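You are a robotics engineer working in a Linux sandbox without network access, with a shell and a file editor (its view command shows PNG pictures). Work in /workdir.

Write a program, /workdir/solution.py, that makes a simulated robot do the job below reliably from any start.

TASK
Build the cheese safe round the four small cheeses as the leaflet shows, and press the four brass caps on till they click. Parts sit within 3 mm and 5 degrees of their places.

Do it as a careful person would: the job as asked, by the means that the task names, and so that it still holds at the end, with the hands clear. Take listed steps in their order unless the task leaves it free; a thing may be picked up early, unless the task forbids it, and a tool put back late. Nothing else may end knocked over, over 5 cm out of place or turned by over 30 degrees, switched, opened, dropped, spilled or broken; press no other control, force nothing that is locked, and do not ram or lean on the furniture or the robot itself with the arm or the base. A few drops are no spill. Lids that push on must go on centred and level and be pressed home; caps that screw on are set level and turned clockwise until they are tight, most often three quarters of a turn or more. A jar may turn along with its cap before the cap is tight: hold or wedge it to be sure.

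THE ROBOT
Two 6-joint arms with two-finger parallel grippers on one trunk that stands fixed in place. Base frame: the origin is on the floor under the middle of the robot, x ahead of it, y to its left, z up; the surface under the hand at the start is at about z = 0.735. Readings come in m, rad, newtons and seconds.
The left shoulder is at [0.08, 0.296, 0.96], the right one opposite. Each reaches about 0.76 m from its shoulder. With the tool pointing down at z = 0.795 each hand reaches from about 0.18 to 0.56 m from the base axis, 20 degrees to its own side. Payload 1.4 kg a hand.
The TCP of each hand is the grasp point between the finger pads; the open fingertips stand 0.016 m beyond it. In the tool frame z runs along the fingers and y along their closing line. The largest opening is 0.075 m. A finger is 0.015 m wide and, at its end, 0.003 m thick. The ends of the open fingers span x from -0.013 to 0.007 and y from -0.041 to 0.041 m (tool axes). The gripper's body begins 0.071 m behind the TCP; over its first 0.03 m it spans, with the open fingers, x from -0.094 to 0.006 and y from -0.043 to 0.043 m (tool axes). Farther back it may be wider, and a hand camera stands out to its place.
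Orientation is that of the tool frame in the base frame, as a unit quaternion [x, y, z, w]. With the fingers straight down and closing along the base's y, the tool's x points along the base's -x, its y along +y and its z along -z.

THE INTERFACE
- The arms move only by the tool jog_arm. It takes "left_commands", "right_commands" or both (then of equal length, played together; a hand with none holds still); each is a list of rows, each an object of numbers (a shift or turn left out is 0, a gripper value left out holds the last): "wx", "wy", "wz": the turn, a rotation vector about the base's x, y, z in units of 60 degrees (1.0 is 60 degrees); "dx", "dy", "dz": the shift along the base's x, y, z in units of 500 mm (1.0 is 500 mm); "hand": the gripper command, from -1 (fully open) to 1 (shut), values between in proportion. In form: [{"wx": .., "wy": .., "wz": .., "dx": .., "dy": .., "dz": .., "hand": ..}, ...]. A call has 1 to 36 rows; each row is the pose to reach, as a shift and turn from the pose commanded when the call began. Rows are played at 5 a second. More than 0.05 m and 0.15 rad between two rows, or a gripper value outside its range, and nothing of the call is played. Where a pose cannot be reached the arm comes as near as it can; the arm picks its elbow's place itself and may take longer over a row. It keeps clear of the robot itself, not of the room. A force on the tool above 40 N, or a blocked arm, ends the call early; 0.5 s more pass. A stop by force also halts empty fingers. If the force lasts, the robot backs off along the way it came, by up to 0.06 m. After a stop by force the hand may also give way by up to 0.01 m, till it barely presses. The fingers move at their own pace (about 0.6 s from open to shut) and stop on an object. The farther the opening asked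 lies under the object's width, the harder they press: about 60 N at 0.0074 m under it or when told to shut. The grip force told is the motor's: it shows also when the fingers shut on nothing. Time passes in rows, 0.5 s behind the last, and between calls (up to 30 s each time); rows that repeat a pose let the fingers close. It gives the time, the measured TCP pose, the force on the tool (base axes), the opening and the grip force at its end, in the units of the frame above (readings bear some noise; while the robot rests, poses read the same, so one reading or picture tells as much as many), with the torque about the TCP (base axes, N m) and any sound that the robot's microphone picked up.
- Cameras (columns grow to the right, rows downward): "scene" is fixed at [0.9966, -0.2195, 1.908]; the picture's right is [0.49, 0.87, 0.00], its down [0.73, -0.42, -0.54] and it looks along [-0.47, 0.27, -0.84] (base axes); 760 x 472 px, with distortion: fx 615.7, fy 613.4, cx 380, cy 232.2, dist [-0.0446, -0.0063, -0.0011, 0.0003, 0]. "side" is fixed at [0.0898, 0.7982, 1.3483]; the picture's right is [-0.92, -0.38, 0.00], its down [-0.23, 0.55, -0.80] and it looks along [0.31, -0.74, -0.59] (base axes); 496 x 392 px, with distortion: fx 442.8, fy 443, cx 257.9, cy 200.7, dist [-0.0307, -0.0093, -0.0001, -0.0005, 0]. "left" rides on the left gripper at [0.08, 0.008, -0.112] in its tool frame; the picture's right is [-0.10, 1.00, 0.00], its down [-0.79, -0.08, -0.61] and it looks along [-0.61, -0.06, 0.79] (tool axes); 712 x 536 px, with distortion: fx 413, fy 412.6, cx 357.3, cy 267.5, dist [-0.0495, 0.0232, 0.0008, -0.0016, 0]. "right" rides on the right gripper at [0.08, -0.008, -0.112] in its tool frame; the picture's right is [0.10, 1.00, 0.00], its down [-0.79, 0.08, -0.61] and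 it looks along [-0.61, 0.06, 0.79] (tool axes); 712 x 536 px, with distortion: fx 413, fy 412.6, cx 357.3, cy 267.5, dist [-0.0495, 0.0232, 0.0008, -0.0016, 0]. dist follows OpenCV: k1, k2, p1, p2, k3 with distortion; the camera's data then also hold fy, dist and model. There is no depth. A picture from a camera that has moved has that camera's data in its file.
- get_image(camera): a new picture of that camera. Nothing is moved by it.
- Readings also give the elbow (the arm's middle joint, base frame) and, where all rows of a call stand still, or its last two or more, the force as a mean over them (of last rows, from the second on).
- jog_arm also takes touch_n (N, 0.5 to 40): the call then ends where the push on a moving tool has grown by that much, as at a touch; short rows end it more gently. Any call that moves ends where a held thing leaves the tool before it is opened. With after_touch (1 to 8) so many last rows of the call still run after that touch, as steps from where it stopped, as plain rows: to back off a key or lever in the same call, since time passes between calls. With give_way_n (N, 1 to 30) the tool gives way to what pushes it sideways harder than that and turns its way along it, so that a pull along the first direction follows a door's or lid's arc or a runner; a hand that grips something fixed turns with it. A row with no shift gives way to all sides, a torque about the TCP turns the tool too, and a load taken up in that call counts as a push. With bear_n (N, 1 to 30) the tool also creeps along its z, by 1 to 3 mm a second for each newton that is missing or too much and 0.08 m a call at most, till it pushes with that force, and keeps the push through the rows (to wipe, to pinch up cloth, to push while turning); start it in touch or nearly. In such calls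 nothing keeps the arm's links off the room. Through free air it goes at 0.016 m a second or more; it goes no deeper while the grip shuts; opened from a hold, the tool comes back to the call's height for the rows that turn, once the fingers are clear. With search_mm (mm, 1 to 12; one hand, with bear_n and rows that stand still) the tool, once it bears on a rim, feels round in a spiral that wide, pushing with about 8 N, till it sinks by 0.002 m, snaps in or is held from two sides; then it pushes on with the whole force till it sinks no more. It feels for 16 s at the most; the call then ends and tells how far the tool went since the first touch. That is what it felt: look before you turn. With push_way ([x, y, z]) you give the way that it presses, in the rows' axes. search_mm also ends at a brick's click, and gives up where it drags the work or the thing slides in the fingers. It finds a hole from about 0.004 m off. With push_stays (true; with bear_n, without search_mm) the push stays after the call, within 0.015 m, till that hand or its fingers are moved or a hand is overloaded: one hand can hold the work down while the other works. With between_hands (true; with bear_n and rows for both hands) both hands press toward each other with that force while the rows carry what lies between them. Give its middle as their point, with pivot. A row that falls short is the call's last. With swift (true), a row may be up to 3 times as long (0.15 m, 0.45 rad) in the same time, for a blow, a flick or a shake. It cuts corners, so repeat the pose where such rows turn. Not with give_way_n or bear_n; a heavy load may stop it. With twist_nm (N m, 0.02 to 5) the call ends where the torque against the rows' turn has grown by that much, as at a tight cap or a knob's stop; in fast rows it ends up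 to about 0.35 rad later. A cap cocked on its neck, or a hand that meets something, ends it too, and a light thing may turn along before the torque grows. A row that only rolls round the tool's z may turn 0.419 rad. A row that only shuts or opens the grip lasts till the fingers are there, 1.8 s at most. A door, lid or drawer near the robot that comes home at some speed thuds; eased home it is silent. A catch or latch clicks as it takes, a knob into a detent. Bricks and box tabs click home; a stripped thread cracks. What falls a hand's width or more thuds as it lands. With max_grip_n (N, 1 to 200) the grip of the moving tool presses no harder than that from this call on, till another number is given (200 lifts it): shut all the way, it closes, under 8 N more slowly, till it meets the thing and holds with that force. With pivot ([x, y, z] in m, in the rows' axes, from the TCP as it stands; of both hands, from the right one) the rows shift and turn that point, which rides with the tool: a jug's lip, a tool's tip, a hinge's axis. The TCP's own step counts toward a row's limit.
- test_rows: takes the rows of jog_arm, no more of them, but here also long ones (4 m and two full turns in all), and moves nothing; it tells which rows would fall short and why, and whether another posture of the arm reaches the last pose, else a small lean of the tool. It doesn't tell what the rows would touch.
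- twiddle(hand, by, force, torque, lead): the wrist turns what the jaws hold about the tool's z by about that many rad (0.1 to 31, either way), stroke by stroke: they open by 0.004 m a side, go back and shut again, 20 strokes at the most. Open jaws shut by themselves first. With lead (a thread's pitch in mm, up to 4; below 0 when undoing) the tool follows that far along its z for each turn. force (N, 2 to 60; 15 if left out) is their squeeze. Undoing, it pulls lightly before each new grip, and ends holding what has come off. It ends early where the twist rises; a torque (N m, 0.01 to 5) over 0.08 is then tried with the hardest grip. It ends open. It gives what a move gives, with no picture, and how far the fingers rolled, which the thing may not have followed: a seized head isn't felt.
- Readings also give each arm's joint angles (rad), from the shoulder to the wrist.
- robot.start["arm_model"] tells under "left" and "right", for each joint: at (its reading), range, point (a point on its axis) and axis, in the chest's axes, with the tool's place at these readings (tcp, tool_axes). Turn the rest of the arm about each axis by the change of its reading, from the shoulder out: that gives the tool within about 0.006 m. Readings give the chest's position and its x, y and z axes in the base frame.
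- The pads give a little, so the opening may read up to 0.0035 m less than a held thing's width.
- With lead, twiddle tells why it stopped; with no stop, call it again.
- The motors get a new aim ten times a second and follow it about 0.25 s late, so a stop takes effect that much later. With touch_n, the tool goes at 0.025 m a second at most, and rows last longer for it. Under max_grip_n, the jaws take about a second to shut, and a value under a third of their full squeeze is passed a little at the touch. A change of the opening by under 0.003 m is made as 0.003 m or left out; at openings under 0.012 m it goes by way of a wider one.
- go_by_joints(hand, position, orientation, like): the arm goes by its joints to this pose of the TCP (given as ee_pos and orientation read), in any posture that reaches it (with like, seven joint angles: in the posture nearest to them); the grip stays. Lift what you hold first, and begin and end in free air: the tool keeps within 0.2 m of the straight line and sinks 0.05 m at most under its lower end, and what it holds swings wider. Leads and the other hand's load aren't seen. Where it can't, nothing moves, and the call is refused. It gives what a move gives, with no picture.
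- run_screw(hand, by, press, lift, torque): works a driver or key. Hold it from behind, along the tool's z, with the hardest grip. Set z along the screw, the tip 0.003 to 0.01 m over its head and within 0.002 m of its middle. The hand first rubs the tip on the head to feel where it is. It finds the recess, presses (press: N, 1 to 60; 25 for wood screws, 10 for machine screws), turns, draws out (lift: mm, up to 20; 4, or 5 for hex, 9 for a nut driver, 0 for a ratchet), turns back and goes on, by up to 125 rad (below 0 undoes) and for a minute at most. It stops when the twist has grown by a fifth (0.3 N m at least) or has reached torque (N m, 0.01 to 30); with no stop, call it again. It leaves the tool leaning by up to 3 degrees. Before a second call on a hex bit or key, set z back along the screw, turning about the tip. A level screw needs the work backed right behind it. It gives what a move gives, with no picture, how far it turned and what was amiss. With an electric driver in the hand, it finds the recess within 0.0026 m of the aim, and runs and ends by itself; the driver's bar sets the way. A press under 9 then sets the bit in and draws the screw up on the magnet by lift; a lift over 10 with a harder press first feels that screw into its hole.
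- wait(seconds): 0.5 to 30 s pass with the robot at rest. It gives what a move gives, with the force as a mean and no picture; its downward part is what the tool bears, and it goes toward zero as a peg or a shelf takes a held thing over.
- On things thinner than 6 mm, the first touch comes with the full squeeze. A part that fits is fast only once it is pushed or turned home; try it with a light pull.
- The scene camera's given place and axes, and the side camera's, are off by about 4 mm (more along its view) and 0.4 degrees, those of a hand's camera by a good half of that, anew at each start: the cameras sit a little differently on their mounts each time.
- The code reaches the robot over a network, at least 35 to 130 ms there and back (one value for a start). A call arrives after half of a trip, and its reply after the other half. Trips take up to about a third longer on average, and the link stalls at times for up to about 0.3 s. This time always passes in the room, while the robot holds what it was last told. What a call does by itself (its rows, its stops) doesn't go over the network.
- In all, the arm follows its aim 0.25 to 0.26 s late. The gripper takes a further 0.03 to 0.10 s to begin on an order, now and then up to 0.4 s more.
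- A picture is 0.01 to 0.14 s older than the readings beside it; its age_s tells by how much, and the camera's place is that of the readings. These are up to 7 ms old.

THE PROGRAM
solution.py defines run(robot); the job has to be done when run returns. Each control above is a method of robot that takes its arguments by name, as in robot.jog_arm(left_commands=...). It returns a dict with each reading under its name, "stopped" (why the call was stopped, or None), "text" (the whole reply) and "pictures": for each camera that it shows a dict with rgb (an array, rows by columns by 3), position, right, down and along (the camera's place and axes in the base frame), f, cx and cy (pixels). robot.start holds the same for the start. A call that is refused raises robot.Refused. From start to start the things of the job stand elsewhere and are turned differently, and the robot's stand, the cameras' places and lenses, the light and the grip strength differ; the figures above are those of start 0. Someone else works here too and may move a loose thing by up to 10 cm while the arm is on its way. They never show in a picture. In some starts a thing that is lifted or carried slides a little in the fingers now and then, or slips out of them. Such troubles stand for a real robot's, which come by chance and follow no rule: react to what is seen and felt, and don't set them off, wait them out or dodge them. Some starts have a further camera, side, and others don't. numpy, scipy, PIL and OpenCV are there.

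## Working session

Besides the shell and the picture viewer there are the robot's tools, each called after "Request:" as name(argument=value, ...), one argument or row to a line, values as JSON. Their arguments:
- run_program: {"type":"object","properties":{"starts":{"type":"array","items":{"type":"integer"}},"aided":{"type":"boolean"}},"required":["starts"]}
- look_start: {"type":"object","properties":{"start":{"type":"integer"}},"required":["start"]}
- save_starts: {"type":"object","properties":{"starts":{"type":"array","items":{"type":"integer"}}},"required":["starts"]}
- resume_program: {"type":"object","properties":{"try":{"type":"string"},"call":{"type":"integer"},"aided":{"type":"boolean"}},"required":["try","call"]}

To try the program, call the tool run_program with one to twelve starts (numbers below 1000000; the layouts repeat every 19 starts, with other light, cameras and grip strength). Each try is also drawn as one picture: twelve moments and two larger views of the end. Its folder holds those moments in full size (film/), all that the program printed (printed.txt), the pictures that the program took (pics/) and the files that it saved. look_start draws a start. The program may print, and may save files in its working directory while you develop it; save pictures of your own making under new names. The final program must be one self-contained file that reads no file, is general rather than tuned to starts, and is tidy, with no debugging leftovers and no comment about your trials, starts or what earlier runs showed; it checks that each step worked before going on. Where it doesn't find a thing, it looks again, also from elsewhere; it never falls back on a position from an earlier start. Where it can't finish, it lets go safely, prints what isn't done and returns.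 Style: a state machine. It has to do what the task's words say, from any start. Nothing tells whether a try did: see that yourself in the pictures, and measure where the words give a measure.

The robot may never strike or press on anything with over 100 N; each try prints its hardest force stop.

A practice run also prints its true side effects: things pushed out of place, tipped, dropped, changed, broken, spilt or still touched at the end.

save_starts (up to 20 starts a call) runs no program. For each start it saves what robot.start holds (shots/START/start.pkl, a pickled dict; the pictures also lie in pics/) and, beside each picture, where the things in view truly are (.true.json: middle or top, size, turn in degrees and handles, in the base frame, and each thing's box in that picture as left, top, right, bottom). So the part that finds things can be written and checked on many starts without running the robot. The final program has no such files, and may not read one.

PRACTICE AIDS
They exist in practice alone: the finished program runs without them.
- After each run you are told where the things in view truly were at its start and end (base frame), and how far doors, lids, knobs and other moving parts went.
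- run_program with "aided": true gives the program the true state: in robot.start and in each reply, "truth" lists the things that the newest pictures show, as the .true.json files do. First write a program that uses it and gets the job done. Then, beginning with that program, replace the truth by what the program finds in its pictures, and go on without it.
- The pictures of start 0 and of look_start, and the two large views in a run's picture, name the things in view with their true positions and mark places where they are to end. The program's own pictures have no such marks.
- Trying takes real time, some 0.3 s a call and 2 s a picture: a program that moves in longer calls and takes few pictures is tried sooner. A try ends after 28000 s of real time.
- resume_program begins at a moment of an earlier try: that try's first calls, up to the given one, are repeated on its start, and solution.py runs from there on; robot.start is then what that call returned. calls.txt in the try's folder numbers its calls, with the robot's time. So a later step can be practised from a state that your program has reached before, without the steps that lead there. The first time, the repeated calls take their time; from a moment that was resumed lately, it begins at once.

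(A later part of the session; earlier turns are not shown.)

```bash
cd /workdir && cat src/00_head.py src/10_math.py src/20_solids.py src/25_parts.py src/26_hand.py
```

```text
"""Build the little cheese safe: rack, cheeses, posts, panels, roof and caps, in the leaflet's order."""
import collections
import contextlib
import functools
import itertools
from types import SimpleNamespace

import cv2
import numpy as np
from scipy.spatial import ConvexHull
from scipy.spatial.transform import Rotation

MM = 0.001
DEG = np.pi / 180
UP = np.array([0.0, 0.0, 1.0])
SIDES = ("left", "right")
TABLE = 0.735


# ---------------------------------------------------------------- rigid motions
# A pose is a 4 x 4 matrix. A small change of one is six numbers: a shift, then a turn.

def unit(v):
    v = np.asarray(v, float)
    return v / (np.linalg.norm(v, axis=-1, keepdims=True) + 1e-12)


def rot(v):
    return cv2.Rodrigues(np.asarray(v, float))[0]


def rotvec(R):
    return Rotation.from_matrix(R).as_rotvec()


def turn_about(axis, angle):
    """The turn about the x, y or z axis; for many angles, many turns."""
    i, j = (axis + 1) % 3, (axis + 2) % 3
    R = np.zeros(np.shape(angle) + (3, 3))
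    R[..., axis, axis], R[..., i, i], R[..., j, j] = 1, np.cos(angle), np.cos(angle)
    R[..., j, i], R[..., i, j] = np.sin(angle), -np.sin(angle)
    return R


rx, ry, rz = (functools.partial(turn_about, axis) for axis in range(3))


def pose(R=None, p=(0, 0, 0)):
    R, p = np.eye(3) if R is None else R, np.asarray(p, float)
    T = np.zeros(np.broadcast_shapes(R.shape[:-2], p.shape[:-1]) + (4, 4))
    T[..., :3, :3], T[..., :3, 3], T[..., 3, 3] = R, p, 1
    return T


def about_z(count):
    return pose(rz(np.arange(count) * 2 * np.pi / count))


def shift(x, y, z):
    return pose(None, (x, y, z))


def moved(T, d):
    return pose(T[..., :3, :3], T[..., :3, 3] + d)


def inv(T):
    R = np.swapaxes(T[..., :3, :3], -1, -2)
    return pose(R, -(R @ T[..., :3, 3:])[..., 0])


def apply(T, P):
    return np.asarray(P) @ np.swapaxes(T[..., :3, :3], -1, -2) + (T[:3, 3] if T.ndim == 2 else T[..., None, :3, 3])


def step_pose(d):
    return pose(rot(d[3:]), d[:3])


def pose_step(T):
    return np.r_[T[:3, 3], rotvec(T[:3, :3])]


def between(A, B, share):
    """The pose that share of the straight way from A to B."""
    turn = rot(rotvec(B[:3, :3] @ A[:3, :3].T) * share)
    return pose(turn @ A[:3, :3], A[:3, 3] + (B[:3, 3] - A[:3, 3]) * share)


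def apart(A, B):
    """Distance and angle between two poses."""
    d = pose_step(inv(A) @ B)
    return np.linalg.norm(d[:3]), np.linalg.norm(d[3:])


def adjoint(T):
    """Carries a small change from the axes of T into the axes that T is given in."""
    R, (x, y, z) = T[:3, :3], T[:3, 3]
    A = np.zeros((6, 6))
    A[:3, :3] = A[3:, 3:] = R
    A[:3, 3:] = np.array([[0, -z, y], [z, 0, -x], [-y, x, 0]]) @ R
    return A


def spread(shifts, turns):
    """Covariance of a pose from its standard deviations in mm and degrees."""
    return np.diag(np.r_[np.ones(3) * shifts * MM, np.ones(3) * turns * DEG] ** 2)


def heading(v):
    return np.arctan2(v[..., 1], v[..., 0])


def wrap(a, period=2 * np.pi):
    return (a + period / 2) % period - period / 2


def lean(T):
    """Angle between the z axis of a pose and the vertical."""
    return np.arccos(np.clip(T[..., 2, 2], -1, 1))


# ---------------------------------------------------------------- solids and edges

class Solid:
    """A convex body, kept as its corners and the planes of its faces."""

    def __init__(self, corners):
        self.corners = np.asarray(corners, float)
        planes = np.unique(np.round(ConvexHull(self.corners).equations, 6), axis=0)
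        self.normals, self.offsets = planes[:, :3], planes[:, 3]
        self.middle = (self.corners.min(0) + self.corners.max(0)) / 2
        self.radius = np.linalg.norm(self.corners - self.middle, axis=1).max()

    def gap(self, P):
        """How far points lie outside (never more than truly); negative inside."""
        return (P @ self.normals.T + self.offsets).max(-1)

    def hides(self, eye, P, margin):
        """Which points have this body, grown by margin, between them and the eye."""
        start = self.normals @ eye + self.offsets - margin
        rate = (P - eye) @ self.normals.T
        t = -start / np.where(np.abs(rate) < 1e-12, 1e-12, rate)
        enter = np.where(rate < 0, t, 0).max(1)
        return enter < np.minimum(np.where(rate >= 0, t, 1).min(1), 1)


def box(x, y, z):
    """A block from three ranges in mm; a single number is a half width about zero."""
    ranges = [(-v, v) if np.isscalar(v) else v for v in (x, y, z)]
    return Solid(np.array(list(itertools.product(*ranges))) * MM)


def drum(*rings, at=(0, 0), sides=12):
    """A turned body from (radius, height) pairs in mm."""
    a = np.arange(sides) * 2 * np.pi / sides
    return Solid(np.array([(at[0] + r * np.cos(t), at[1] + r * np.sin(t), z) for r, z in rings for t in a]) * MM)


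# An edge sample is one row: its place, the edge's direction, the way into the face that it bounds,
# that face's normal (zero for an outline that is seen from all round) and the cue that it shows in.
AT, ALONG, INWARD, FACING, CUE = slice(0, 3), slice(3, 6), slice(6, 9), slice(9, 12), 12
WHITE, GREEN, LIGHT, BRASS, DARK, ANY, GLOSSY, SHINY = range(8)     # the last two: green and brass that glare may wash out


def samples(P, along, inward, facing, cue):
    P = np.atleast_2d(P)
    parts = [np.broadcast_to(v, P.shape) for v in (P, unit(along), unit(inward), facing)]
    return np.c_[np.hstack(parts), np.full(len(P), cue)]


def line(a, b, inward, facing, cue, pitch=5.0):
    """Samples along a straight edge, given in mm."""
    a, b = np.array(a, float), np.array(b, float)
    length = np.linalg.norm(b - a)
    end = min(0.25, 2.0 / length)
    t = np.linspace(end, 1 - end, max(2, int(length / pitch)))[:, None]
    return samples((a + (b - a) * t) * MM, b - a, inward, facing, cue)


CORNERS = np.array([(1, 1), (-1, 1), (-1, -1), (1, -1)])


def oblong(half_x, half_y, z, cue, at=(0, 0), hole=False, pitch=5.0):
    """Samples round a level rectangle that faces up, or round a hole in such a face."""
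    K = np.c_[CORNERS * (half_x, half_y) + at, np.full(4, z)]
    return np.vstack([line(a, b, np.cross(UP, b - a) * (-1 if hole else 1), UP, cue, pitch)
                      for a, b in zip(K, np.roll(K, -1, 0))])


def circle(radius, z, cue, at=(0, 0), hole=False, count=16, facing=UP):
    a = (np.arange(count) + 0.5) * 2 * np.pi / count
    out = np.c_[np.cos(a), np.sin(a), 0 * a]
    return samples((out * radius + (*at, z)) * MM, np.cross(UP, out), out if hole else -out, facing, cue)



def rim(solid, eye, cue, pitch=4.0):
    """Samples along the outline that a convex body shows to an eye."""
    view = unit(solid.middle - eye)
    across = unit(np.cross(view, np.eye(3)[np.abs(view).argmin()]))
    rays = solid.corners - eye
    flat = rays @ np.c_[across, np.cross(view, across)] / np.maximum(rays @ view, 1e-3)[:, None]
    K = solid.corners[cv2.convexHull((flat * 1000).astype(np.float32), returnPoints=False).ravel()]
    sides = np.roll(K, -1, 0) - K
    ends = np.r_[0, np.cumsum(np.linalg.norm(sides, axis=1))]
    s = np.linspace(0, ends[-1], max(36, int(ends[-1] / (pitch * MM))), endpoint=False) + 0.7 * MM
    k = np.minimum(np.searchsorted(ends, s, side="right") - 1, len(K) - 1)
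    P = K[k] + unit(sides[k]) * (s - ends[k])[:, None]
    return samples(P, sides[k], solid.middle - P, (0, 0, 0), cue)


class Shape:
    """A part's look: solids that take up room and hide things, fixed edges, and bodies seen by their outline.
    An edge shows in green only where none of the painted solids lies behind it."""

    def __init__(self, solids, edges=(), rims=(), rough=0.25, painted=()):
        self.solids, self.rims, self.rough, self.painted = solids, rims, rough * MM, painted
        self.edges = np.vstack([np.zeros((0, 13)), *edges])
        corners = np.vstack([s.corners for s in solids])
        self.low, self.high = corners.min(0), corners.max(0)
        self.middle, self.radius = (self.low + self.high) / 2, np.linalg.norm(self.high - self.low) / 2

    def hides(self, eye, P, margin):
        return np.any([s.hides(eye, P, margin) for s in self.solids], 0)

    def seen_from(self, eye):
        """The edges that an eye, given in the part's axes, could see if nothing else were there."""
        facing = self.edges[:, FACING]
        front = ((unit(eye - self.edges[:, AT]) * facing).sum(1) > 0.12) | ~facing.any(1)

        def backed(E, solids):
            behind = eye + (E[:, AT] - 0.5 * MM * E[:, INWARD] - eye) * 3
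            return np.any([np.zeros(len(E), bool)] + [s.hides(eye, behind, 0) for s in solids], 0)

        E = np.vstack([self.edges[front]] + [rim(solid, eye, cue) for solid, cue in self.rims])
        E[backed(E, self.painted), CUE] = ANY
        return E[~self.hides(eye, E[:, AT], -0.3 * MM)]

    def gap(self, P, far):
        """How far points lie outside; beyond far, a rough answer is enough."""
        gap = np.linalg.norm(np.maximum(np.maximum(self.low - P, P - self.high), 0), axis=-1)
        near = gap < far
        if near.any():
            exact = np.min([s.gap(P[near]) for s in self.solids], 0)
            gap[near] = np.where(gap[near] > 0, np.maximum(gap[near], exact), exact)
        return gap

    def balls(self):
        """Points all over its surface, as balls of no size."""
        grids = [np.linspace(a, b, int((b - a) / 0.012) + 2) for a, b in zip(self.low, self.high)]
        P = np.array(list(itertools.product(*grids)))
        gap = self.gap(P, 1)
        P = np.vstack([P[(gap < 1e-4) & (gap > -0.006)]] + [s.corners[::1 + len(s.corners) // 24] for s in self.solids])
        return np.c_[P, np.zeros(len(P))]


def placed(T, balls):
    P = apply(T, balls[:, :3])
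    return np.concatenate([P, np.broadcast_to(balls[:, 3:], P.shape[:-1] + (1,))], -1)


def clearance(balls, obstacles, far=0.04):
    """For each set of balls, the least gap to the (pose, shape) obstacles, told up to far."""
    P, radius = balls[..., :3], balls[..., 3]
    low, high = (P - radius[..., None]).min(1), (P + radius[..., None]).max(1)
    least = np.full(len(balls), far)
    for T, shape in obstacles:
        middle, half = apply(T, shape.middle), np.abs(T[:3, :3]) @ (shape.high - shape.low) / 2 + far
        near = np.all((low < middle + half) & (high > middle - half), 1)
        if near.any():
            gap = shape.gap(apply(inv(T), P[near]), far + radius[near]) - radius[near]
            least[near] = np.minimum(least[near], gap.min(1))
    return least


def hidden(blockers, P, margin=1.5 * MM):
    """Which points, given in a camera's axes, lie behind a blocker; each comes with the camera's pose in its axes."""
    out = np.zeros(len(P), bool)
    rays, ranges = unit(P), np.linalg.norm(P, axis=1)
    for T, shape in blockers:
        middle = apply(inv(T), shape.middle)
        nearest = rays * np.clip(rays @ middle, 0, ranges)[:, None]
        near = ~out & (np.linalg.norm(nearest - middle, axis=1) < shape.radius + margin)
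        if near.any():
            short = P[near] - rays[near] * 2.5 * margin
            out[near] = shape.hides(T[:3, 3], apply(T, short), margin if shape.hides(T[:3, 3], T[None, :3, 3], margin)[0] == 0 else 0)
    return out


# ---------------------------------------------------------------- the kit
# Sizes are in mm. Each part's origin is the middle of its foot, with z up as it stands in the safe.

SOCKET, RING, RECESS, BASE_TOP, SHOULDER, POST_TOP, DECK, PLATE = 70, 30, 7, 28, 15, 125, 9, 11


def carried(E, T):
    """Edge samples moved by a pose."""
    return np.c_[apply(T, E[:, AT]), (E[:, 3:CUE].reshape(-1, 3) @ T[:3, :3].T).reshape(-1, 9), E[:, CUE]]


def all_round(edges, turns=(0, 1, 2, 3)):
    """Edge samples repeated at quarter turns about z."""
    return [carried(np.vstack(edges), pose(rz(k * np.pi / 2))) for k in turns]


def base_shape():
    slab = Solid(np.array([(*(c * r), z) for c in CORNERS for r, z in ((88, 0), (90, 2.6), (90, 27.8), (89.8, BASE_TOP))]) * MM)
    sockets = [oblong(6.35, 6.35, BASE_TOP, WHITE, at=SOCKET * c, hole=True, pitch=2.5) for c in CORNERS]
    brim = line((90, -90, 27), (90, 90, 27), -UP, (1, 0, 0), DARK, 12)
    return Shape([box(90, 90, (0, BASE_TOP - RECESS))]
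                 + [box(90, (56.5 * s, 90 * s), (0, BASE_TOP)) for s in (1, -1)]
                 + [box((56.5 * s, 90 * s), 90, (0, BASE_TOP)) for s in (1, -1)],
                 [oblong(56.5, 56.5, BASE_TOP, LIGHT, hole=True, pitch=7)] + sockets + all_round([brim]), [(slab, WHITE)])


def rack_shape():
    middles = np.arange(-5, 6) * 10.4
    slats = np.vstack([line((-55, y, DECK), (55, y, DECK), (0, -1, 0), UP, LIGHT if y < 55 else ANY, 9) for y in middles + 3.5])
    slats = slats[np.abs(np.linalg.norm(np.abs(slats[:, :2]) / MM - RING, axis=1) - 23) > 5]
    ends = [line((55.6, y - 3, DECK), (55.6, y + 3, DECK), (-1, 0, 0), UP, ANY)[:1] for y in middles]
    out = circle(1 / MM, 0, BRASS, count=20)[:, AT]
    rings = [samples((out * r + (RING, RING, z)) * MM, np.cross(UP, out), out * (22.9 - r) + UP * (11.5 - z), out * side, BRASS)
             for r, z, side in ((23.8, DECK, 1), (22, 14, 1), (22, DECK, -1), (23.8, 14, -1))]
    peg = drum((7, DECK), (7, 46), (4.5, 49), sides=16)
    return Shape([box(55.5, 55.5, (0, DECK)), peg], all_round([slats] + ends, (0, 2)) + all_round(rings))


def cheese_shape(cue):
    body = drum((18.3, 0), (20.5, 8), (20.5, 18), (18.3, 26), sides=20)
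    return Shape([body], [circle(18.2, 26, ANY), circle(18.2, 0, ANY, facing=-UP)], [(body, cue)], rough=0.7)


def post_shape(whole):
    out, edges = (1, 0, 0), [line((11, 11, SHOULDER), (11, 11, POST_TOP), (-1, -1, 0), (0, 0, 0), ANY, 8)]
    for s in (1, -1):
        edges += [line((11, 3.2 * s, SHOULDER), (11, 3.2 * s, POST_TOP), (0, s, 0), out, LIGHT, 8),
                  line((11, 3.2 * s, POST_TOP), (11, 11 * s, POST_TOP), (-1, 0, 0), UP, ANY),
                  line((11, 3.2 * s, POST_TOP), (6, 3.2 * s, POST_TOP), (0, s, 0), UP, ANY),
                  line((11, 3.2 * s, SHOULDER), (11, 11 * s, SHOULDER), UP, out, ANY, 2.5)]
    pin, foot = drum((3.9, POST_TOP), (3.9, 145.6), (1.8, 148), sides=16), box(6, 6, (0, SHOULDER))
    return Shape([box(11, 11, (SHOULDER, POST_TOP)), foot, pin], all_round(edges), [(pin, BRASS)] + [(foot, ANY)] * whole)


def panel_shape():
    half, tip, top, edges = 58.25, 63.5, 109, []
    pane = np.array([(46.3, 6, 13.5), (46.3, 6, 96), (-46.3, 6, 96), (-46.3, 6, 13.5)])
    for s in (1, -1):
        face, end, back = np.array([0, s, 0]), np.array([1, 0, 0]), (0, -s, 0)
        edges += [line((0, 6 * s, top), (half, 6 * s, top), back, UP, GREEN, 7),
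                  line((half, 6 * s, top), (half, 2 * s, top), -end, UP, GREEN),
                  line((0, 6 * s, 0), (half, 6 * s, 0), UP, face, GREEN, 7)]
        for x, y in ((half, 6 * s), (tip, 2.55 * s)):
            edges += [line((x, y, 5), (x, y, top - 5), *sides, GREEN, 11) for sides in ((back, end), (-end, face))]
    edges += [line(a, b, np.cross((0, 1, 0), b - a), (0, 1, 0), GREEN, 9) for a, b in zip(pane, np.roll(pane, -1, 0))]
    bars = [box(half, 6, (0, 13)), box(half, 6, (96, top))]
    bars += [box((a * s, b * s), thick, (0, top)) for s in (1, -1) for a, b, thick in ((46.3, half, 6), (half, tip, 2.55))]
    return Shape(bars + [box(half, 0.2, (0, top))], all_round(edges, (0, 2)), painted=bars)


def roof_shape():
    hip = Solid(np.array([(*(c * r), z) for c in CORNERS for r, z in ((56, PLATE), (45.1, 23))]) * MM)
    knob = drum((10, 31), (13, 35), (13, 44), (11.5, 47), (6, 49), sides=20)
    holes = [circle(5.1, PLATE, LIGHT, at=SOCKET * c, hole=True, count=12) for c in CORNERS]
    ridges = [line((r, -r, z), (r, r, z), inward, facing, ANY, 16) for r, z, inward, facing in
              ((86, PLATE, -UP, (1, 0, 0)), (56, PLATE, UP, unit((1, 0, 0.2))), (45.1, 23, (-1, 0, 0), unit((1, 0, 0.2))))]
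    plate = box(86, 86, (0, PLATE))
    return Shape([plate, hip, drum((8, 23), (8, 31)), knob], all_round(ridges) + holes, [(plate, GLOSSY), (knob, ANY)])


def cap_shape(hole):
    body = drum((9, 0), (9, 15.4), (6.2, 20), (1, 24), sides=20)
    return Shape([body], [circle(4.9, 0, ANY, hole=True, count=10, facing=-0.3 * UP)] * hole, [(body, SHINY)])


def leaflet_shape():
    """The card leans back from its lower edge, which runs along y."""
    corners = np.array([(0, 210, 5), (0, -210, 5), (149, -210, 262), (149, 210, 262)])
    card = Solid(np.vstack([corners, corners + (3, 0, -2)]) * MM)
    foot = box((0, 190), 210, (0, 3))
    struts = Solid(np.vstack([card.corners, foot.corners]) * (1, 0.5, 1))
    edges = [line(corners[k], corners[(k + 1) % 4], corners.mean(0) - corners[k], (0, 0, 0), ANY, 14) for k in (1, 2, 3)]
    return Shape([card, foot, struts], edges + [oblong(95, 210, 3, WHITE, at=(95, 0), pitch=10)], rough=1.5)


def slab_shape(half_x, half_y, height):
    body = box(half_x, half_y, (0, height))
    return Shape([body], [], [(body, DARK)])


SHAPES = {"base": base_shape(), "roof": roof_shape(), "panel": panel_shape(), "rack": rack_shape(), "post": post_shape(False),
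          "cheese": cheese_shape(WHITE), "shaded cheese": cheese_shape(ANY), "cap": cap_shape(True), "bare cap": cap_shape(False),
          "leaflet": leaflet_shape(), "stand": slab_shape(104, 25, 21), "holder": slab_shape(96, 75, 18), "whole post": post_shape(True)}
ROWS = {"stand": ("post", [shift(k * 0.052, 0, 0.006) for k in (-1.5, -0.5, 0.5, 1.5)]),
        "holder": ("panel", [pose(rz(np.pi / 2), (k * 0.05, 0, 0.0045)) for k in (-1.5, -0.5, 0.5, 1.5)])}


def joined(shape, parts):
    """One shape from a shape and the (pose, shape) parts that stand in it."""
    def moving(T, solid):
        return Solid(apply(T, solid.corners))

    parts = [(np.eye(4), shape), *parts]
    return Shape([moving(T, s) for T, part in parts for s in part.solids], [carried(part.edges, T) for T, part in parts],
                 [(moving(T, s), cue) for T, part in parts for s, cue in part.rims],
                 painted=[moving(T, s) for T, part in parts for s in part.painted])


def row_shape(kind):
    """A stand or holder with its four parts in it."""
    return joined(SHAPES[kind], [(T, SHAPES[ROWS[kind][0]]) for T in ROWS[kind][1]])


# ---------------------------------------------------------------- the hand
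# A finger's sections, in mm along the tool's z: its rear edge's x, and its inner and outer face's y from the pad.

FINGER = np.array([(15.2, -4.5, 0, 2.6), (11.3, -8, 0, 3.2), (1.5, -17, 0, 5), (-12.2, -29, 0.8, 7.4),
                   (-30, -45.4, 1.9, 14.8), (-44, -62, 2.5, 20.7), (-57, -94, 3, 25), (-71, -94, 3, 25)])
FINGER_FRONT, WIDEST = 6.5, 0.075
MOUNTS = {"left": pose(rot([-0.49668, -0.54725, 1.60188]), [0.0795, 0.0079, -0.1112]),
          "right": pose(rot([-0.53382, -0.48385, 1.41534]), [0.0795, -0.0077, -0.112])}


@functools.lru_cache(maxsize=None)
def hand_shape(opening_mm):
    """The gripper as it hides things from a camera, and the outline of its fingers."""
    camera = Solid(apply(pose(ry(-38 * DEG), (0.0795, 0, -0.112)), box(21, 21, (-28, -10)).corners))
    solids, edges = [box((-95, 8), 50, (-110, -68)), box((-20, 9), 50, (-75, -56)), box((0, 85), 7, (-135, -122)), camera], []
    for s in (1, -1):
        def at(x, y, z):
            return np.array([x, s * (opening_mm / 2 + y), z])
        for rows in (FINGER[:4], FINGER[3:6], FINGER[5:]):
            solids.append(Solid([at(x, y, z) * MM for z, rear, *faces in rows for x in (rear, FINGER_FRONT) for y in faces]))
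        for (z0, rear0, inner0, outer0), (z1, rear1, inner1, outer1) in zip(FINGER[:5], FINGER[1:6]):
            edges.append(line(at(FINGER_FRONT, outer0, z0), at(FINGER_FRONT, outer1, z1), (0, -s, 0), (0, 0, 0), DARK, 2.5))
            if z1 > -40:
                edges.append(line(at(rear0, inner0, z0), at(rear1, inner1, z1), (0, s, 0), (0, 0, 0), DARK, 3))
        edges.append(line(at(FINGER_FRONT, 0, 15), at(-4.5, 0, 15), (0, s, 0), (0, 0, 0), DARK, 2.5))
    return Shape(solids, edges)


@functools.lru_cache(maxsize=None)
def hand_balls(opening_mm):
    """The gripper and its camera as balls (x, y, z, radius), to keep them clear of things."""
    balls = []
    for z in (15.2, 10, 4, -3, -11, -20, -30, -42, -55, -68):
        rear, inner, outer = (np.interp(-z, -FINGER[:, 0], FINGER[:, k]) for k in (1, 2, 3))
        r = min((outer - inner) / 2, 7)
        for x in np.linspace(rear + r, FINGER_FRONT - r, int((FINGER_FRONT - rear) / (4 + r)) + 2):
            balls += [(x, s * (opening_mm / 2 + y), min(z, 15.2 - r), r) for s in (1, -1) for y in {inner + r, outer - r}]
    balls += [(x, y, -80, 13) for x in np.linspace(-82, -4, 5) for y in np.linspace(-36, 36, 5)]
    balls += [(-44, 0, z, 36) for z in (-110, -135, -160)]
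    balls += [(x, 0, -123, 10) for x in (0, 20, 40, 60)] + [(87, y, -122, 18) for y in (-9, 9)]
    return np.array(balls) * MM


LIMBS = [(1, Shape([box(45, 45, (-40, 310))])), (2, Shape([box((-65, 35), 42, (-45, 290))])),
         (3, Shape([box(38, 38, (-30, 110)), box((-98, 0), 32, (42, 106))])), (5, Shape([box(32, 32, (-20, 70))]))]
LIMB_BALLS = [(k, np.array([(x, 0, z, r) for x, z, r in balls]) * MM) for k, balls in (
    (1, [(0, 130, 50), (0, 200, 50)]), (2, [(0, 0, 55), (-32, 50, 54), (-22, 115, 46), (-12, 180, 44)]),
    (3, [(0, 0, 46), (-20, 45, 44), (-68, 74, 44)]), (4, [(0, 0, 44)]))]
```

```bash
cd /workdir && cat src/30_camera.py src/40_fit.py src/45_seek.py; cat dev/assemble.py
```

```text
# ---------------------------------------------------------------- pictures

class Picture:
    """One picture with its lens, and the cue maps in which the parts' edges are sought."""

    def __init__(self, camera, data):
        self.camera = camera
        self.rgb = np.asarray(data["rgb"], np.float32)
        self.focal = np.array([data["f"], data.get("fy", data["f"])])
        self.centre = np.array([data["cx"], data["cy"]]) - 0.5
        self.dist = np.asarray(data.get("dist", np.zeros(5)), float)
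        self.size = np.array(self.rgb.shape[1::-1])
        u, _, v = np.linalg.svd(np.array([data["right"], data["down"], data["along"]]).T)
        self.given = pose(u @ v, data["position"])
        self.maps = {}

    def project(self, P):
        xy = P[..., :2] / np.maximum(P[..., 2:], 1e-3)
        x, y = xy[..., 0], xy[..., 1]
        k1, k2, p1, p2 = self.dist[:4]
        r = np.minimum(x * x + y * y, 1.6)
        gain = 1 + r * (k1 + k2 * r)
        bent = np.stack([x * gain + 2 * p1 * x * y + p2 * (r + 2 * x * x),
                         y * gain + 2 * p2 * x * y + p1 * (r + 2 * y * y)], -1)
        return bent * self.focal + self.centre

    def rays(self, uv):
        K = np.array([[self.focal[0], 0, self.centre[0]], [0, self.focal[1], self.centre[1]], [0, 0, 1]])
        xy = cv2.undistortPoints(np.asarray(uv, float).reshape(-1, 1, 2), K, self.dist).reshape(-1, 2)
        return np.c_[xy, np.ones(len(xy))]

    def shows(self, P, border=4):
        uv = self.project(P)
        return (P[..., 2] > 0.02) & np.all((uv > border) & (uv < self.size - 1 - border), -1)

    def cues(self, blur):
        """Maps in which a part stands out by about one from what is round it."""
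        if blur not in self.maps:
            if blur == 0:
                r, g, b = cv2.split(np.log(cv2.GaussianBlur(self.rgb, (0, 0), 0.7) + 12))
                light, green, brass = (r + g + b) / 3, (g - r) / 0.3, (0.3 * r + 0.7 * g - b) / 0.35
                self.maps[0] = np.stack([b / 0.45, green, light / 0.25, brass, -light / 0.5, light / 0.2, green, brass])
            else:
                self.maps[blur] = np.stack([cv2.GaussianBlur(m, (0, 0), blur) for m in self.cues(0)])
        return self.maps[blur]

    def tints(self):
        """Maps, from 0 to 1, of how well each pixel has the kit's colours."""
        def above(x, width):
            return np.clip(0.5 + x / width, 0, 1)

        def blurred(image, width):
            return cv2.GaussianBlur(image, (0, 0), width)

        r, g, b = cv2.split(np.log(blurred(self.rgb, 0.7) + 12))
        red, yellow, light = r - g, g - b, (r + g + b) / 3
        grain = blurred(np.abs(light - blurred(light, 2)), 2.5)
        return np.stack([above(0.17 - red, 0.1) * above(red + 0.1, 0.08) * above(0.33 - yellow, 0.14) * above(light - 4.85, 0.5),
                         above(-0.1 - red, 0.1) * above(yellow + 0.03, 0.1),
                         above(yellow - 0.72, 0.3) * above(0.58 - red, 0.2),
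                         above(4.4 - light, 0.5) * above(red - 0.15, 0.2),
                         above(grain - 0.06, 0.08) * blurred(above(yellow - 0.25, 0.2) * above(0.35 - red, 0.1), 2),
                         above(yellow - 0.48, 0.3) * above(red - 0.03, 0.1)])


def pick(image, uv):
    uv = uv.astype(np.float32)
    return cv2.remap(image, uv[..., 0], uv[..., 1], cv2.INTER_LINEAR, borderMode=cv2.BORDER_REPLICATE)


def contrast(maps, cue, inside, outside):
    """How well the cue maps step down from the inside points to the outside ones; edges run along axis 1."""
    step = np.zeros(inside.shape[:2], np.float32)
    for c in np.unique(cue):
        own = cue == c
        d = pick(maps[c], inside[:, own]) - pick(maps[c], outside[:, own])
        if c == SHINY:
            d = np.maximum(d, 0.6 * (pick(maps[LIGHT], inside[:, own]) - pick(maps[LIGHT], outside[:, own])))
        step[:, own] = np.abs(d) * 0.7 if c == ANY else d
    return np.clip(step, -0.4, 1)


# ---------------------------------------------------------------- fitting a shape to a picture

class Outline:
    """Edge samples of a shape at a pose T in the camera's axes, as they fall in the picture."""

    def __init__(self, picture, edges, T):
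        self.edges, self.cue = edges, edges[:, CUE].astype(int)
        P = apply(T, edges[:, AT])
        self.uv = picture.project(P)
        along = unit(picture.project(P + 1e-4 * edges[:, ALONG] @ T[:3, :3].T) - self.uv)
        normal = np.c_[-along[:, 1], along[:, 0]]
        inward = picture.project(P + 1e-4 * edges[:, INWARD] @ T[:3, :3].T) - self.uv
        self.normal = normal * np.where((normal * inward).sum(1) < 0, -1, 1)[:, None]
        n = self.normal * picture.focal / P[:, 2:]
        pull = np.c_[n, -(n * P[:, :2]).sum(1) / P[:, 2]] @ T[:3, :3]
        self.slope = np.c_[pull, np.cross(edges[:, AT], pull)]      # pixels along the normal per change of pose

    def weigh(self, root):
        """For a doubt of root times its transpose: how each sample moves with it, and how much each should count.
        The few samples that alone fix some direction count for more."""
        slope = self.slope @ root
        say = (slope @ np.linalg.inv(slope.T @ slope + np.eye(6) * len(slope) * 0.05) * slope).sum(1) + 1e-9
        return slope, 0.4 / len(say) + 0.6 * say / say.sum()


def search_pose(picture, edges, T, root, rng):
    """Coarse to fine random search for the pose, among those that the doubt allows, whose edges show best."""
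    edges = edges[::max(1, len(edges) // 130)]
    outline = Outline(picture, edges, T)
    slope, weight = outline.weigh(root)
    gram = slope.T @ (slope * weight[:, None])
    reach = np.sqrt(np.trace(gram))
    if reach < 1.2:
        return T
    levels = [w for w in (12, 8, 5, 3, 2, 1.5) if w <= max(1.5, 0.6 * reach)]
    z = np.vstack([np.zeros((1, 6)), rng.normal(size=(int(np.clip(120 * reach, 300, 1800)), 6)) * 1.25])
    for width in levels + [1.5]:
        d = z @ root.T
        R = T[:3, :3] @ Rotation.from_rotvec(d[:, 3:]).as_matrix()
        P = edges[:, AT] @ R.transpose(0, 2, 1) + apply(T, d[:, :3])[:, None]
        uv = picture.project(P.astype(np.float32))
        step = contrast(picture.cues(width / 2 if width > 2 else 0), outline.cue,
                        uv + outline.normal * width, uv - outline.normal * width)
        step[np.any((uv < 1) | (uv > picture.size - 2), -1)] = 0.15
        order = np.argsort(0.006 * (z ** 2).sum(1) - step @ weight)
        best = z[order[:24]]
        jitter = np.linalg.cholesky(np.linalg.inv(gram * (3.0 / width) ** 2 + np.eye(6) * 3))
        z = np.vstack([best, np.repeat(best, 18, 0) + rng.normal(size=(24 * 18, 6)) @ jitter.T])
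    return T @ step_pose(root @ best[0])


def find_edges(picture, outline, reach):
    """For each sample: the distance to the likeliest edge along its normal, and how clear that edge is."""
    s = np.arange(-np.ceil(reach) - 2, np.ceil(reach) + 2.1, 0.5)
    path = outline.uv + s[:, None, None] * outline.normal
    beside = np.c_[-outline.normal[:, 1], outline.normal[:, 0]]
    colour = sum(pick(picture.rgb, path + beside * k) for k in (-1.0, 0.0, 1.0)) / 3
    change = np.linalg.norm(colour[3:] + colour[2:-1] - colour[1:-2] - colour[:-3], axis=2) / 2
    middle, s = (path[1:-2] + path[2:-1]) / 2, (s[1:-2] + s[2:-1]) / 2
    clear = contrast(picture.cues(0), outline.cue, middle + 1.5 * outline.normal, middle - 1.5 * outline.normal)
    clear = np.maximum(clear, np.minimum(change / 25, 0.7 * (outline.cue == ANY) + 0.45 * (outline.cue >= GLOSSY)))
    peak = np.zeros(change.shape, bool)
    peak[1:-1] = (change[1:-1] >= change[2:]) & (change[1:-1] > change[:-2]) & (change[1:-1] > 3)
    merit = peak * clear * np.sqrt(np.minimum(change, 30)) * np.exp(-(s[:, None] / reach) ** 2)
    k, i = np.clip(merit.argmax(0), 1, len(s) - 2), np.arange(len(outline.uv))
    a, b, c = change[k - 1, i], change[k, i], change[k + 1, i]
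    offset = s[k] + 0.5 * np.clip(0.5 * (a - c) / np.minimum(a - 2 * b + c, -1e-6), -1, 1)
    return offset, np.where(merit[k, i] > 0, np.clip((clear[k, i] - 0.1) / 0.5, 0, 1), 0)


class Fit:
    """What a picture tells of a pose: information and evidence about its change from the expected one."""

    def __init__(self, picture, visible, expected, cov, rng, rough=0.25 * MM):
        self.T, self.share, self.count, self.surprise = expected, 0.0, 0, 0.0
        edges = visible(expected)
        if len(edges) < 8:
            return
        root = np.linalg.cholesky(cov + np.eye(6) * 1e-14)
        T = search_pose(picture, edges, expected, root, rng)
        prior, glare = np.linalg.inv(cov + np.eye(6) * 1e-14), 0.0
        blur = np.hypot(1, rough * picture.focal[0] / np.percentile(apply(T, edges[:, AT])[:, 2], 25))
        for turn, reach in enumerate(np.array([2, 1, 0.5, 0]) + 1.5 * blur):
            if turn < 2:
                edges = visible(T)
                if len(edges) < 8:
                    return
            outline = Outline(picture, edges, T)
            offset, clear = find_edges(picture, outline, reach)
            now = pose_step(inv(expected) @ T)
            wanted = offset + outline.slope @ now
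            for _ in range(4):
                weight = clear / (1 + ((wanted - outline.slope @ now - glare) / (0.4 * reach)) ** 2) ** 2
                weight /= (0.35 * blur) ** 2 * (3 + weight.sum() / 25)       # neighbouring samples share their errors
                common = weight / (weight.sum() + (0.3 * blur) ** -2)        # all edges may show a little too far out or in
                pull = (outline.slope - common @ outline.slope) * weight[:, None]
                self.information, self.evidence = pull.T @ outline.slope, pull.T @ wanted
                now = np.linalg.solve(prior + self.information, self.evidence)
                glare = common @ (wanted - outline.slope @ now)
            T = expected @ step_pose(now)
        self.T, self.edges = T, edges
        self.miss, self.glare = wanted - outline.slope @ now - glare, glare
        self.found = (clear > 0.3) & (np.abs(self.miss) < blur)
        self.count, self.share = len(edges), self.found @ outline.weigh(root)[1]
        self.surprise, self.misfit = now @ prior @ now, np.where(self.found, np.abs(self.miss) / blur, 1).mean()



# ---------------------------------------------------------------- seeking a thing anywhere on the table

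PALE, MINT, GOLD, WALNUT, STRIPED, OAK = range(6)
TABLE_TOP = np.array([(0.205, -0.56), (0.88, 0.56)])
LYING = {"cap": pose(ry(np.pi / 2), (-0.011, 0, 0.009)), "cheese": pose(ry(np.pi / 2), (-0.013, 0, 0.0205))}


def spots(xs, ys, zs):
    return np.array(list(itertools.product(*map(np.atleast_1d, (xs, ys, zs)))), float)


def fence(half_x, half_y, z):
    """Spots round a rectangle."""
    share = np.array([-0.7, 0, 0.7])
    return np.vstack([spots((-half_x, half_x), share * half_y, z), spots(share * half_x, (-half_y, half_y), z)])


def hoop(radius, z):
    return circle(radius, z, ANY, count=8)[:, AT] / MM


def hollowness(picture, T):
    """For a cap at T in the camera's axes: 1 if its hole faces the camera and is dark, -1 if it should be and isn't."""
    hole, rim = (np.percentile(pick(picture.rgb, picture.project(apply(T, hoop(r, 0) * MM))[None])[..., 0], 25) for r in (2, 6.8))
    facing = np.clip(unit(T[:3, 3]) @ T[:3, 2] / 0.3 - 0.7, 0, 1)
    return facing * np.clip((0.75 - hole / (rim + 1)) / 0.2, -1, 1)


def clutter(picture, eye, spot):
    """Nought if the table round a spot is plain; more if its colours change, as in a pattern on the floor."""
    rings = np.array([circle(r, 0, ANY, count=24)[:, AT] for r in (18, 23, 28, 34)]) + (*spot[:2], TABLE)
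    colours = np.stack([pick(picture.cues(0)[cue], picture.project(apply(inv(eye), rings))) for cue in (GREEN, BRASS)])
    return 8 * max(0.0, np.percentile(np.linalg.norm(colours - np.roll(colours, 1, -1), axis=0), 40) - 0.08)


def unexplained(picture, eye, bodies):
    """A map of the pixels that none of some bodies covers; each is a pose and its solids."""
    mask = np.pad(np.zeros(picture.size[::-1] - 2, np.uint8), 1, constant_values=1)
    for T, solids in bodies:
        for solid in solids:
            P = apply(inv(eye) @ T, solid.corners)
            if P[:, 2].min() > 0.02 and np.abs(picture.project(P)).max() < 1e4:
                cv2.fillConvexPoly(mask, cv2.convexHull(picture.project(P).astype(np.int32)), 1)
    return 1 - cv2.dilate(mask, np.ones((3, 3))).astype(np.float32)


class Clue:
    """One way for a thing to lie on the table, and the colours that it shows then.
    Marks are (spots in mm, tint, weight): with a negative weight the tint should end before those spots."""

    def __init__(self, shape, step, yaws, marks, rest=np.eye(4), loose=(0.7, 0.2), least=0.3, worth=0.0, rare=False):
        self.shape, self.step, self.rest, self.loose = shape, step * MM, rest, loose
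        self.rare = rare                            # a thing lies this way only after a fall
        self.least, self.worth = least, worth       # the score that a seed needs, and the merit that a find needs
        self.yaws = np.array(yaws) * DEG
        self.marks = [(P * MM, tint, weight) for P, tint, weight in marks]

    def doubt(self, T, sideways, yaw):
        """The covariance of a pose that lies this way, give or take mm and degrees on the table."""
        A = adjoint(inv(T) @ pose(None, apply(T, self.shape.middle)))
        return A @ spread(np.array([sideways, sideways, self.loose[0]]), np.array([self.loose[1], self.loose[1], yaw])) @ A.T

    def seeds(self, picture, eye, free):
        """The likeliest poses, each with its score."""
        xs, ys = (np.arange(a, b, self.step) for a, b in TABLE_TOP.T)
        grid = spots(xs, ys, TABLE)
        seen = apply(inv(eye), grid).astype(np.float32)
        shown = picture.shows(seen, -30)
        if not shown.any():
            return []
        grid, seen = grid[shown], seen[shown]
        scores = np.zeros((len(self.yaws), len(grid)))
        for P, tint, weight in self.marks:
            image = np.where(free > 0, picture.tints[tint], np.float32(0.3))
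            for score, yaw in zip(scores, self.yaws):
                uv = picture.project((P @ rz(yaw).T @ eye[:3, :3]).astype(np.float32)[:, None] + seen)
                score += weight * np.hstack([pick(image, part) for part in np.array_split(uv, 1 + len(grid) // 30000, 1)]).mean(0)
        best, found = scores.max(0), []
        while len(found) < 24 and best.max() > self.least:
            k = best.argmax()
            found.append((best[k], pose(rz(self.yaws[scores[:, k].argmax()]), grid[k]) @ self.rest))
            best[np.linalg.norm(grid - grid[k], axis=1) < max(3.5 * self.step, 0.015)] = 0
        return found


class Fallen(Clue):
    """A post or a panel that has fallen, and may lie or lean in any way. It is sought as a few rods, in several views at once.
    A rod is its two ends, the way that it faces, its width, the cue in which it stands out (below zero, sinks in) and a weight.
    A view is a picture, the camera's pose and the pixels that nothing else accounts for."""

    def __init__(self, shape, rest, turns, tint, rods):
        super().__init__(shape, 4, (), (), rest, (3, 3))
        self.turns = turns          # about its middle: what the rods don't tell apart
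        self.rods = [(np.linspace(a, b, 6) * MM, np.array(facing), width * MM, *rest) for a, b, facing, width, *rest in rods]
        self.tint, self.anchors = tint, np.vstack([rod[0] for rod in self.rods])
        self.waist, self.corners = pose(None, shape.middle), box(*np.c_[shape.low, shape.high] / MM).corners

    def turned(self, T, R, way=(0, 0, 0)):
        return T @ self.waist @ pose(R, way) @ inv(self.waist)

    def laid(self, view, spot, count, rng):
        """Random poses low over the table near a spot, each with a point of a rod on a pixel of its tint."""
        picture, eye, free = view
        uv = np.argwhere(free * picture.tints[self.tint] > 0.5)[:, ::-1]
        if not len(uv):
            return np.zeros((0, 4, 4))
        rays = (picture.rays(uv) @ eye[:3, :3].T)[rng.integers(len(uv), size=count)]
        R = Rotation.from_quat(rng.normal(size=(count, 4)))
        anchors = R.apply(self.anchors[rng.integers(len(self.anchors), size=count)])
        heights = TABLE + rng.exponential(0.02, count) + anchors[:, 2] - (R.as_matrix()[:, 2] @ self.corners.T).min(1)
        P = eye[:3, 3] + rays * ((heights - eye[2, 3]) / np.minimum(rays[:, 2], -0.01))[:, None]
        return pose(R.as_matrix(), P - anchors)[np.linalg.norm((P - spot)[:, :2], axis=1) < 0.25]

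    def score(self, view, T, blur):
        picture, eye, free = view
        score, tint, T = np.zeros(len(T)), picture.tints[self.tint], (inv(eye) @ T).astype(np.float32)
        for P, facing, width, cue, weight in self.rods:
            P = apply(T, P.astype(np.float32))
            side = np.cross(unit(P[:, -1] - P[:, 0]), unit(P[:, 2]))
            worth = np.linalg.norm(side, axis=1) * (np.clip(-3 * (T[:, :3, :3] @ facing * unit(P[:, 2])).sum(1) - 0.6, 0, 1) if facing.any() else 1)
            left, middle, right = (picture.project(P + k * width * unit(side)[:, None]) for k in (-1, 0, 1))
            a, b = (np.clip(np.sign(cue) * (pick(picture.cues(blur)[abs(cue)], middle) - pick(picture.cues(blur)[abs(cue)], uv)), -1, 1) for uv in (left, right))
            own = pick(tint, middle) if cue > 0 else pick(tint, left) * pick(tint, right)
            score += weight * worth * ((own * (np.minimum(a, b) + 0.25 * (a + b) + 0.1) - 0.25) * pick(free, middle)).mean(1)
        return score

    def guesses(self, views, spot, obstacles, rng):
        """Breeds the best of many random poses. Gives a few that differ."""
        T = np.vstack([self.laid(view, spot, 300000 // len(views), rng) for view in views])
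        for size in (3, 3, 2, 2, 1.5, 1, 1, 0.6, 0.4, 0) if len(T) else ():
            parts = np.array_split(T, 1 + len(T) // 9000)
            score = np.hstack([sum(self.score(view, part, 2 if size > 1 else 0) for view in views) for part in parts])
            T, score = T[np.argsort(-score)[:2000]], -np.sort(-score)[:2000]
            balls = placed(T, self.shape.balls[::4])
            score += 20 * np.minimum(np.minimum(clearance(balls, obstacles, 0), balls[..., 2].min(1) - TABLE) + 0.005, 0)
            middles, best = (T @ self.waist)[:, :3, 3], []
            while len(best) < 40 * size + 3 and score.max() > -np.inf:
                best.append(score.argmax())
                score[(np.linalg.norm(middles - middles[best[-1]], axis=1) < 0.008) & (T[:, :3, 2] @ T[best[-1], :3, 2] > 0.98)] = -np.inf
            T = np.repeat(T[best], 80 if size else 1, 0)
            d = rng.normal(size=(len(T), 6)) * size * rng.uniform(0, 2, (len(T), 6)) * (np.arange(len(T)) % 80 > 0)[:, None]
            T = self.turned(T, Rotation.from_rotvec(d[:, 3:] * 2 * DEG).as_matrix(), d[:, :3] * 1.5 * MM)
        return T


def all_clues():
    card = np.vstack([spots(149 * t, (-180, -60, 60, 180), 5 + 257 * t) for t in (0.1, 0.5, 0.9)])
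    beside_card = np.vstack([spots(149 * t, (-240, 240), 5 + 257 * t) for t in (0.1, 0.5, 0.9)])
    pins, rails, square = (-78, -26, 26, 78), (-75, -25, 25, 75), range(0, 90, 10)
    return {
        "leaflet": [Clue(SHAPES["leaflet"], 14, range(-36, 37, 6), [
            (card, PALE, 0.6), (spots((15, 170), (-190, 0, 190), 3), PALE, 0.4), (beside_card, PALE, -0.3),
            (fence(118, 235, 0) + (95, 0, 0), PALE, -0.5)], least=0.25, worth=1.0)],
        "base": [Clue(SHAPES["base"], 9, square, [(fence(76, 76, 28), PALE, 0.6), (spots((-40, 0, 40), (-40, 0, 40), 21), PALE, 0.4),
                                                  (fence(112, 112, 14), PALE, -0.8)])],
        "roof": [Clue(SHAPES["roof"], 9, square, [(fence(74, 74, PLATE), MINT, 0.6), (fence(38, 38, 23), MINT, 0.4),
                                                  (fence(102, 102, 5), MINT, -0.8)])],
        "holder": [Clue(row_shape("holder"), 6, range(-30, 31, 6), [
            (spots(rails, (-52, -20, 20, 52), 109), MINT, 0.6), (spots(rails, (-53, 53), (50, 85)), MINT, 0.4),
            (spots(rails, (-75, 75), 112), MINT, -0.35), (spots((-97, 97), (-40, 0, 40), 112), MINT, -0.35)], least=0.2)],
        "stand": [Clue(row_shape("stand"), 6, range(48, 133, 7), [
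            (spots(pins, 0, (136, 142, 148)), GOLD, 0.5), (spots(pins, 0, (50, 80, 110)), GOLD, 0.2), (fence(99, 21, 14), WALNUT, 0.5),
            (spots((-104, -52, 0, 52, 104), 0, 146), GOLD, -0.3), (fence(122, 44, 4), WALNUT, -0.4)], least=0.15)],
        "rack": [Clue(SHAPES["rack"], 7, square, [(spots((-42, -20, 20, 42), (-42, -20, 20, 42), 9), STRIPED, 1),
                                                  (fence(72, 72, 5), STRIPED, -1)], least=0.2)],
        "cheese": [Clue(SHAPES["cheese"], 5, [0], [(hoop(11, 24), PALE, 1), (hoop(36, 17), PALE, -0.8)], shift(0, 0, 0.005), (4, 10), 0.45),
                   Clue(SHAPES["cheese"], 5, [0], [(hoop(9, 24), PALE, 1), (hoop(36, 20), PALE, -0.8)], LYING["cheese"], (2, 4), 0.45,
                        rare=True)],
        "cap": [Clue(SHAPES["bare cap"], 3, [0], [(hoop(5.5, 9), GOLD, 1), (hoop(22, 9), GOLD, -1)], rest, (1, 2), 0.45, 0.75)
                for rest in (LYING["cap"], np.eye(4))]}


CLUES = all_clues()
FALLEN = {"post": Fallen(SHAPES["whole post"], pose(ry(np.pi / 2), (0, 0, 0.011)),
                         [rz(roll * DEG) @ rx(flip) for roll in (-15, 0, 15) for flip in (0, np.pi)], OAK,
                         [((0, 0, 129), (0, 0, 144), (0, 0, 0), 8, BRASS, 0.3)]
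                         + [(9 * out + 22 * UP, 9 * out + 118 * UP, out, 6.5, -LIGHT, 1) for out in about_z(4)[:, :3, 0]]),
          "panel": Fallen(SHAPES["panel"], np.eye(4), [np.eye(3)], MINT,
                          [((54 * s, 0, 19), (54 * s, 0, 90), (0, 0, 0), 13, GREEN, 0.3) for s in (1, -1)]
                          + [((-38, 0, z), (38, 0, z), (0, 0, 0), 13, GREEN, 0.3) for z in (6.5, 102.5)])}
import glob,re,sys,ast
s='\n'.join(open(f).read().strip('\n')+'\n\n' for f in sorted(glob.glob('/workdir/src/*.py')))
s='\n'.join(l for l in s.split('\n') if not l.strip().startswith('note('))
s=re.sub(r'\n{4,}','\n\n\n',s).rstrip('\n')+'\n'
ast.parse(s)
open(sys.argv[1] if len(sys.argv)>1 else '/workdir/solution.py','w').write(s)
L=s.split('\n'); print(len(L),'lines; longest',sorted(map(len,L))[-5:], 'over 130:',sum(len(l)>130 for l in L), 'over 140:',sum(len(l)>140 for l in L))
names=re.findall(r'[A-Za-z_]\w*',s)
import collections; C=collections.Counter(names)
t=ast.parse(s); defs=set()
for n in ast.walk(t):
    if isinstance(n,(ast.FunctionDef,ast.ClassDef)): defs.add(n.name)
    if isinstance(n,ast.Name) and isinstance(n.ctx,ast.Store): defs.add(n.id)
    if isinstance(n,ast.Attribute) and isinstance(n.ctx,ast.Store): defs.add(n.attr)
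print('once:',[d for d in defs if C[d]==1])
```

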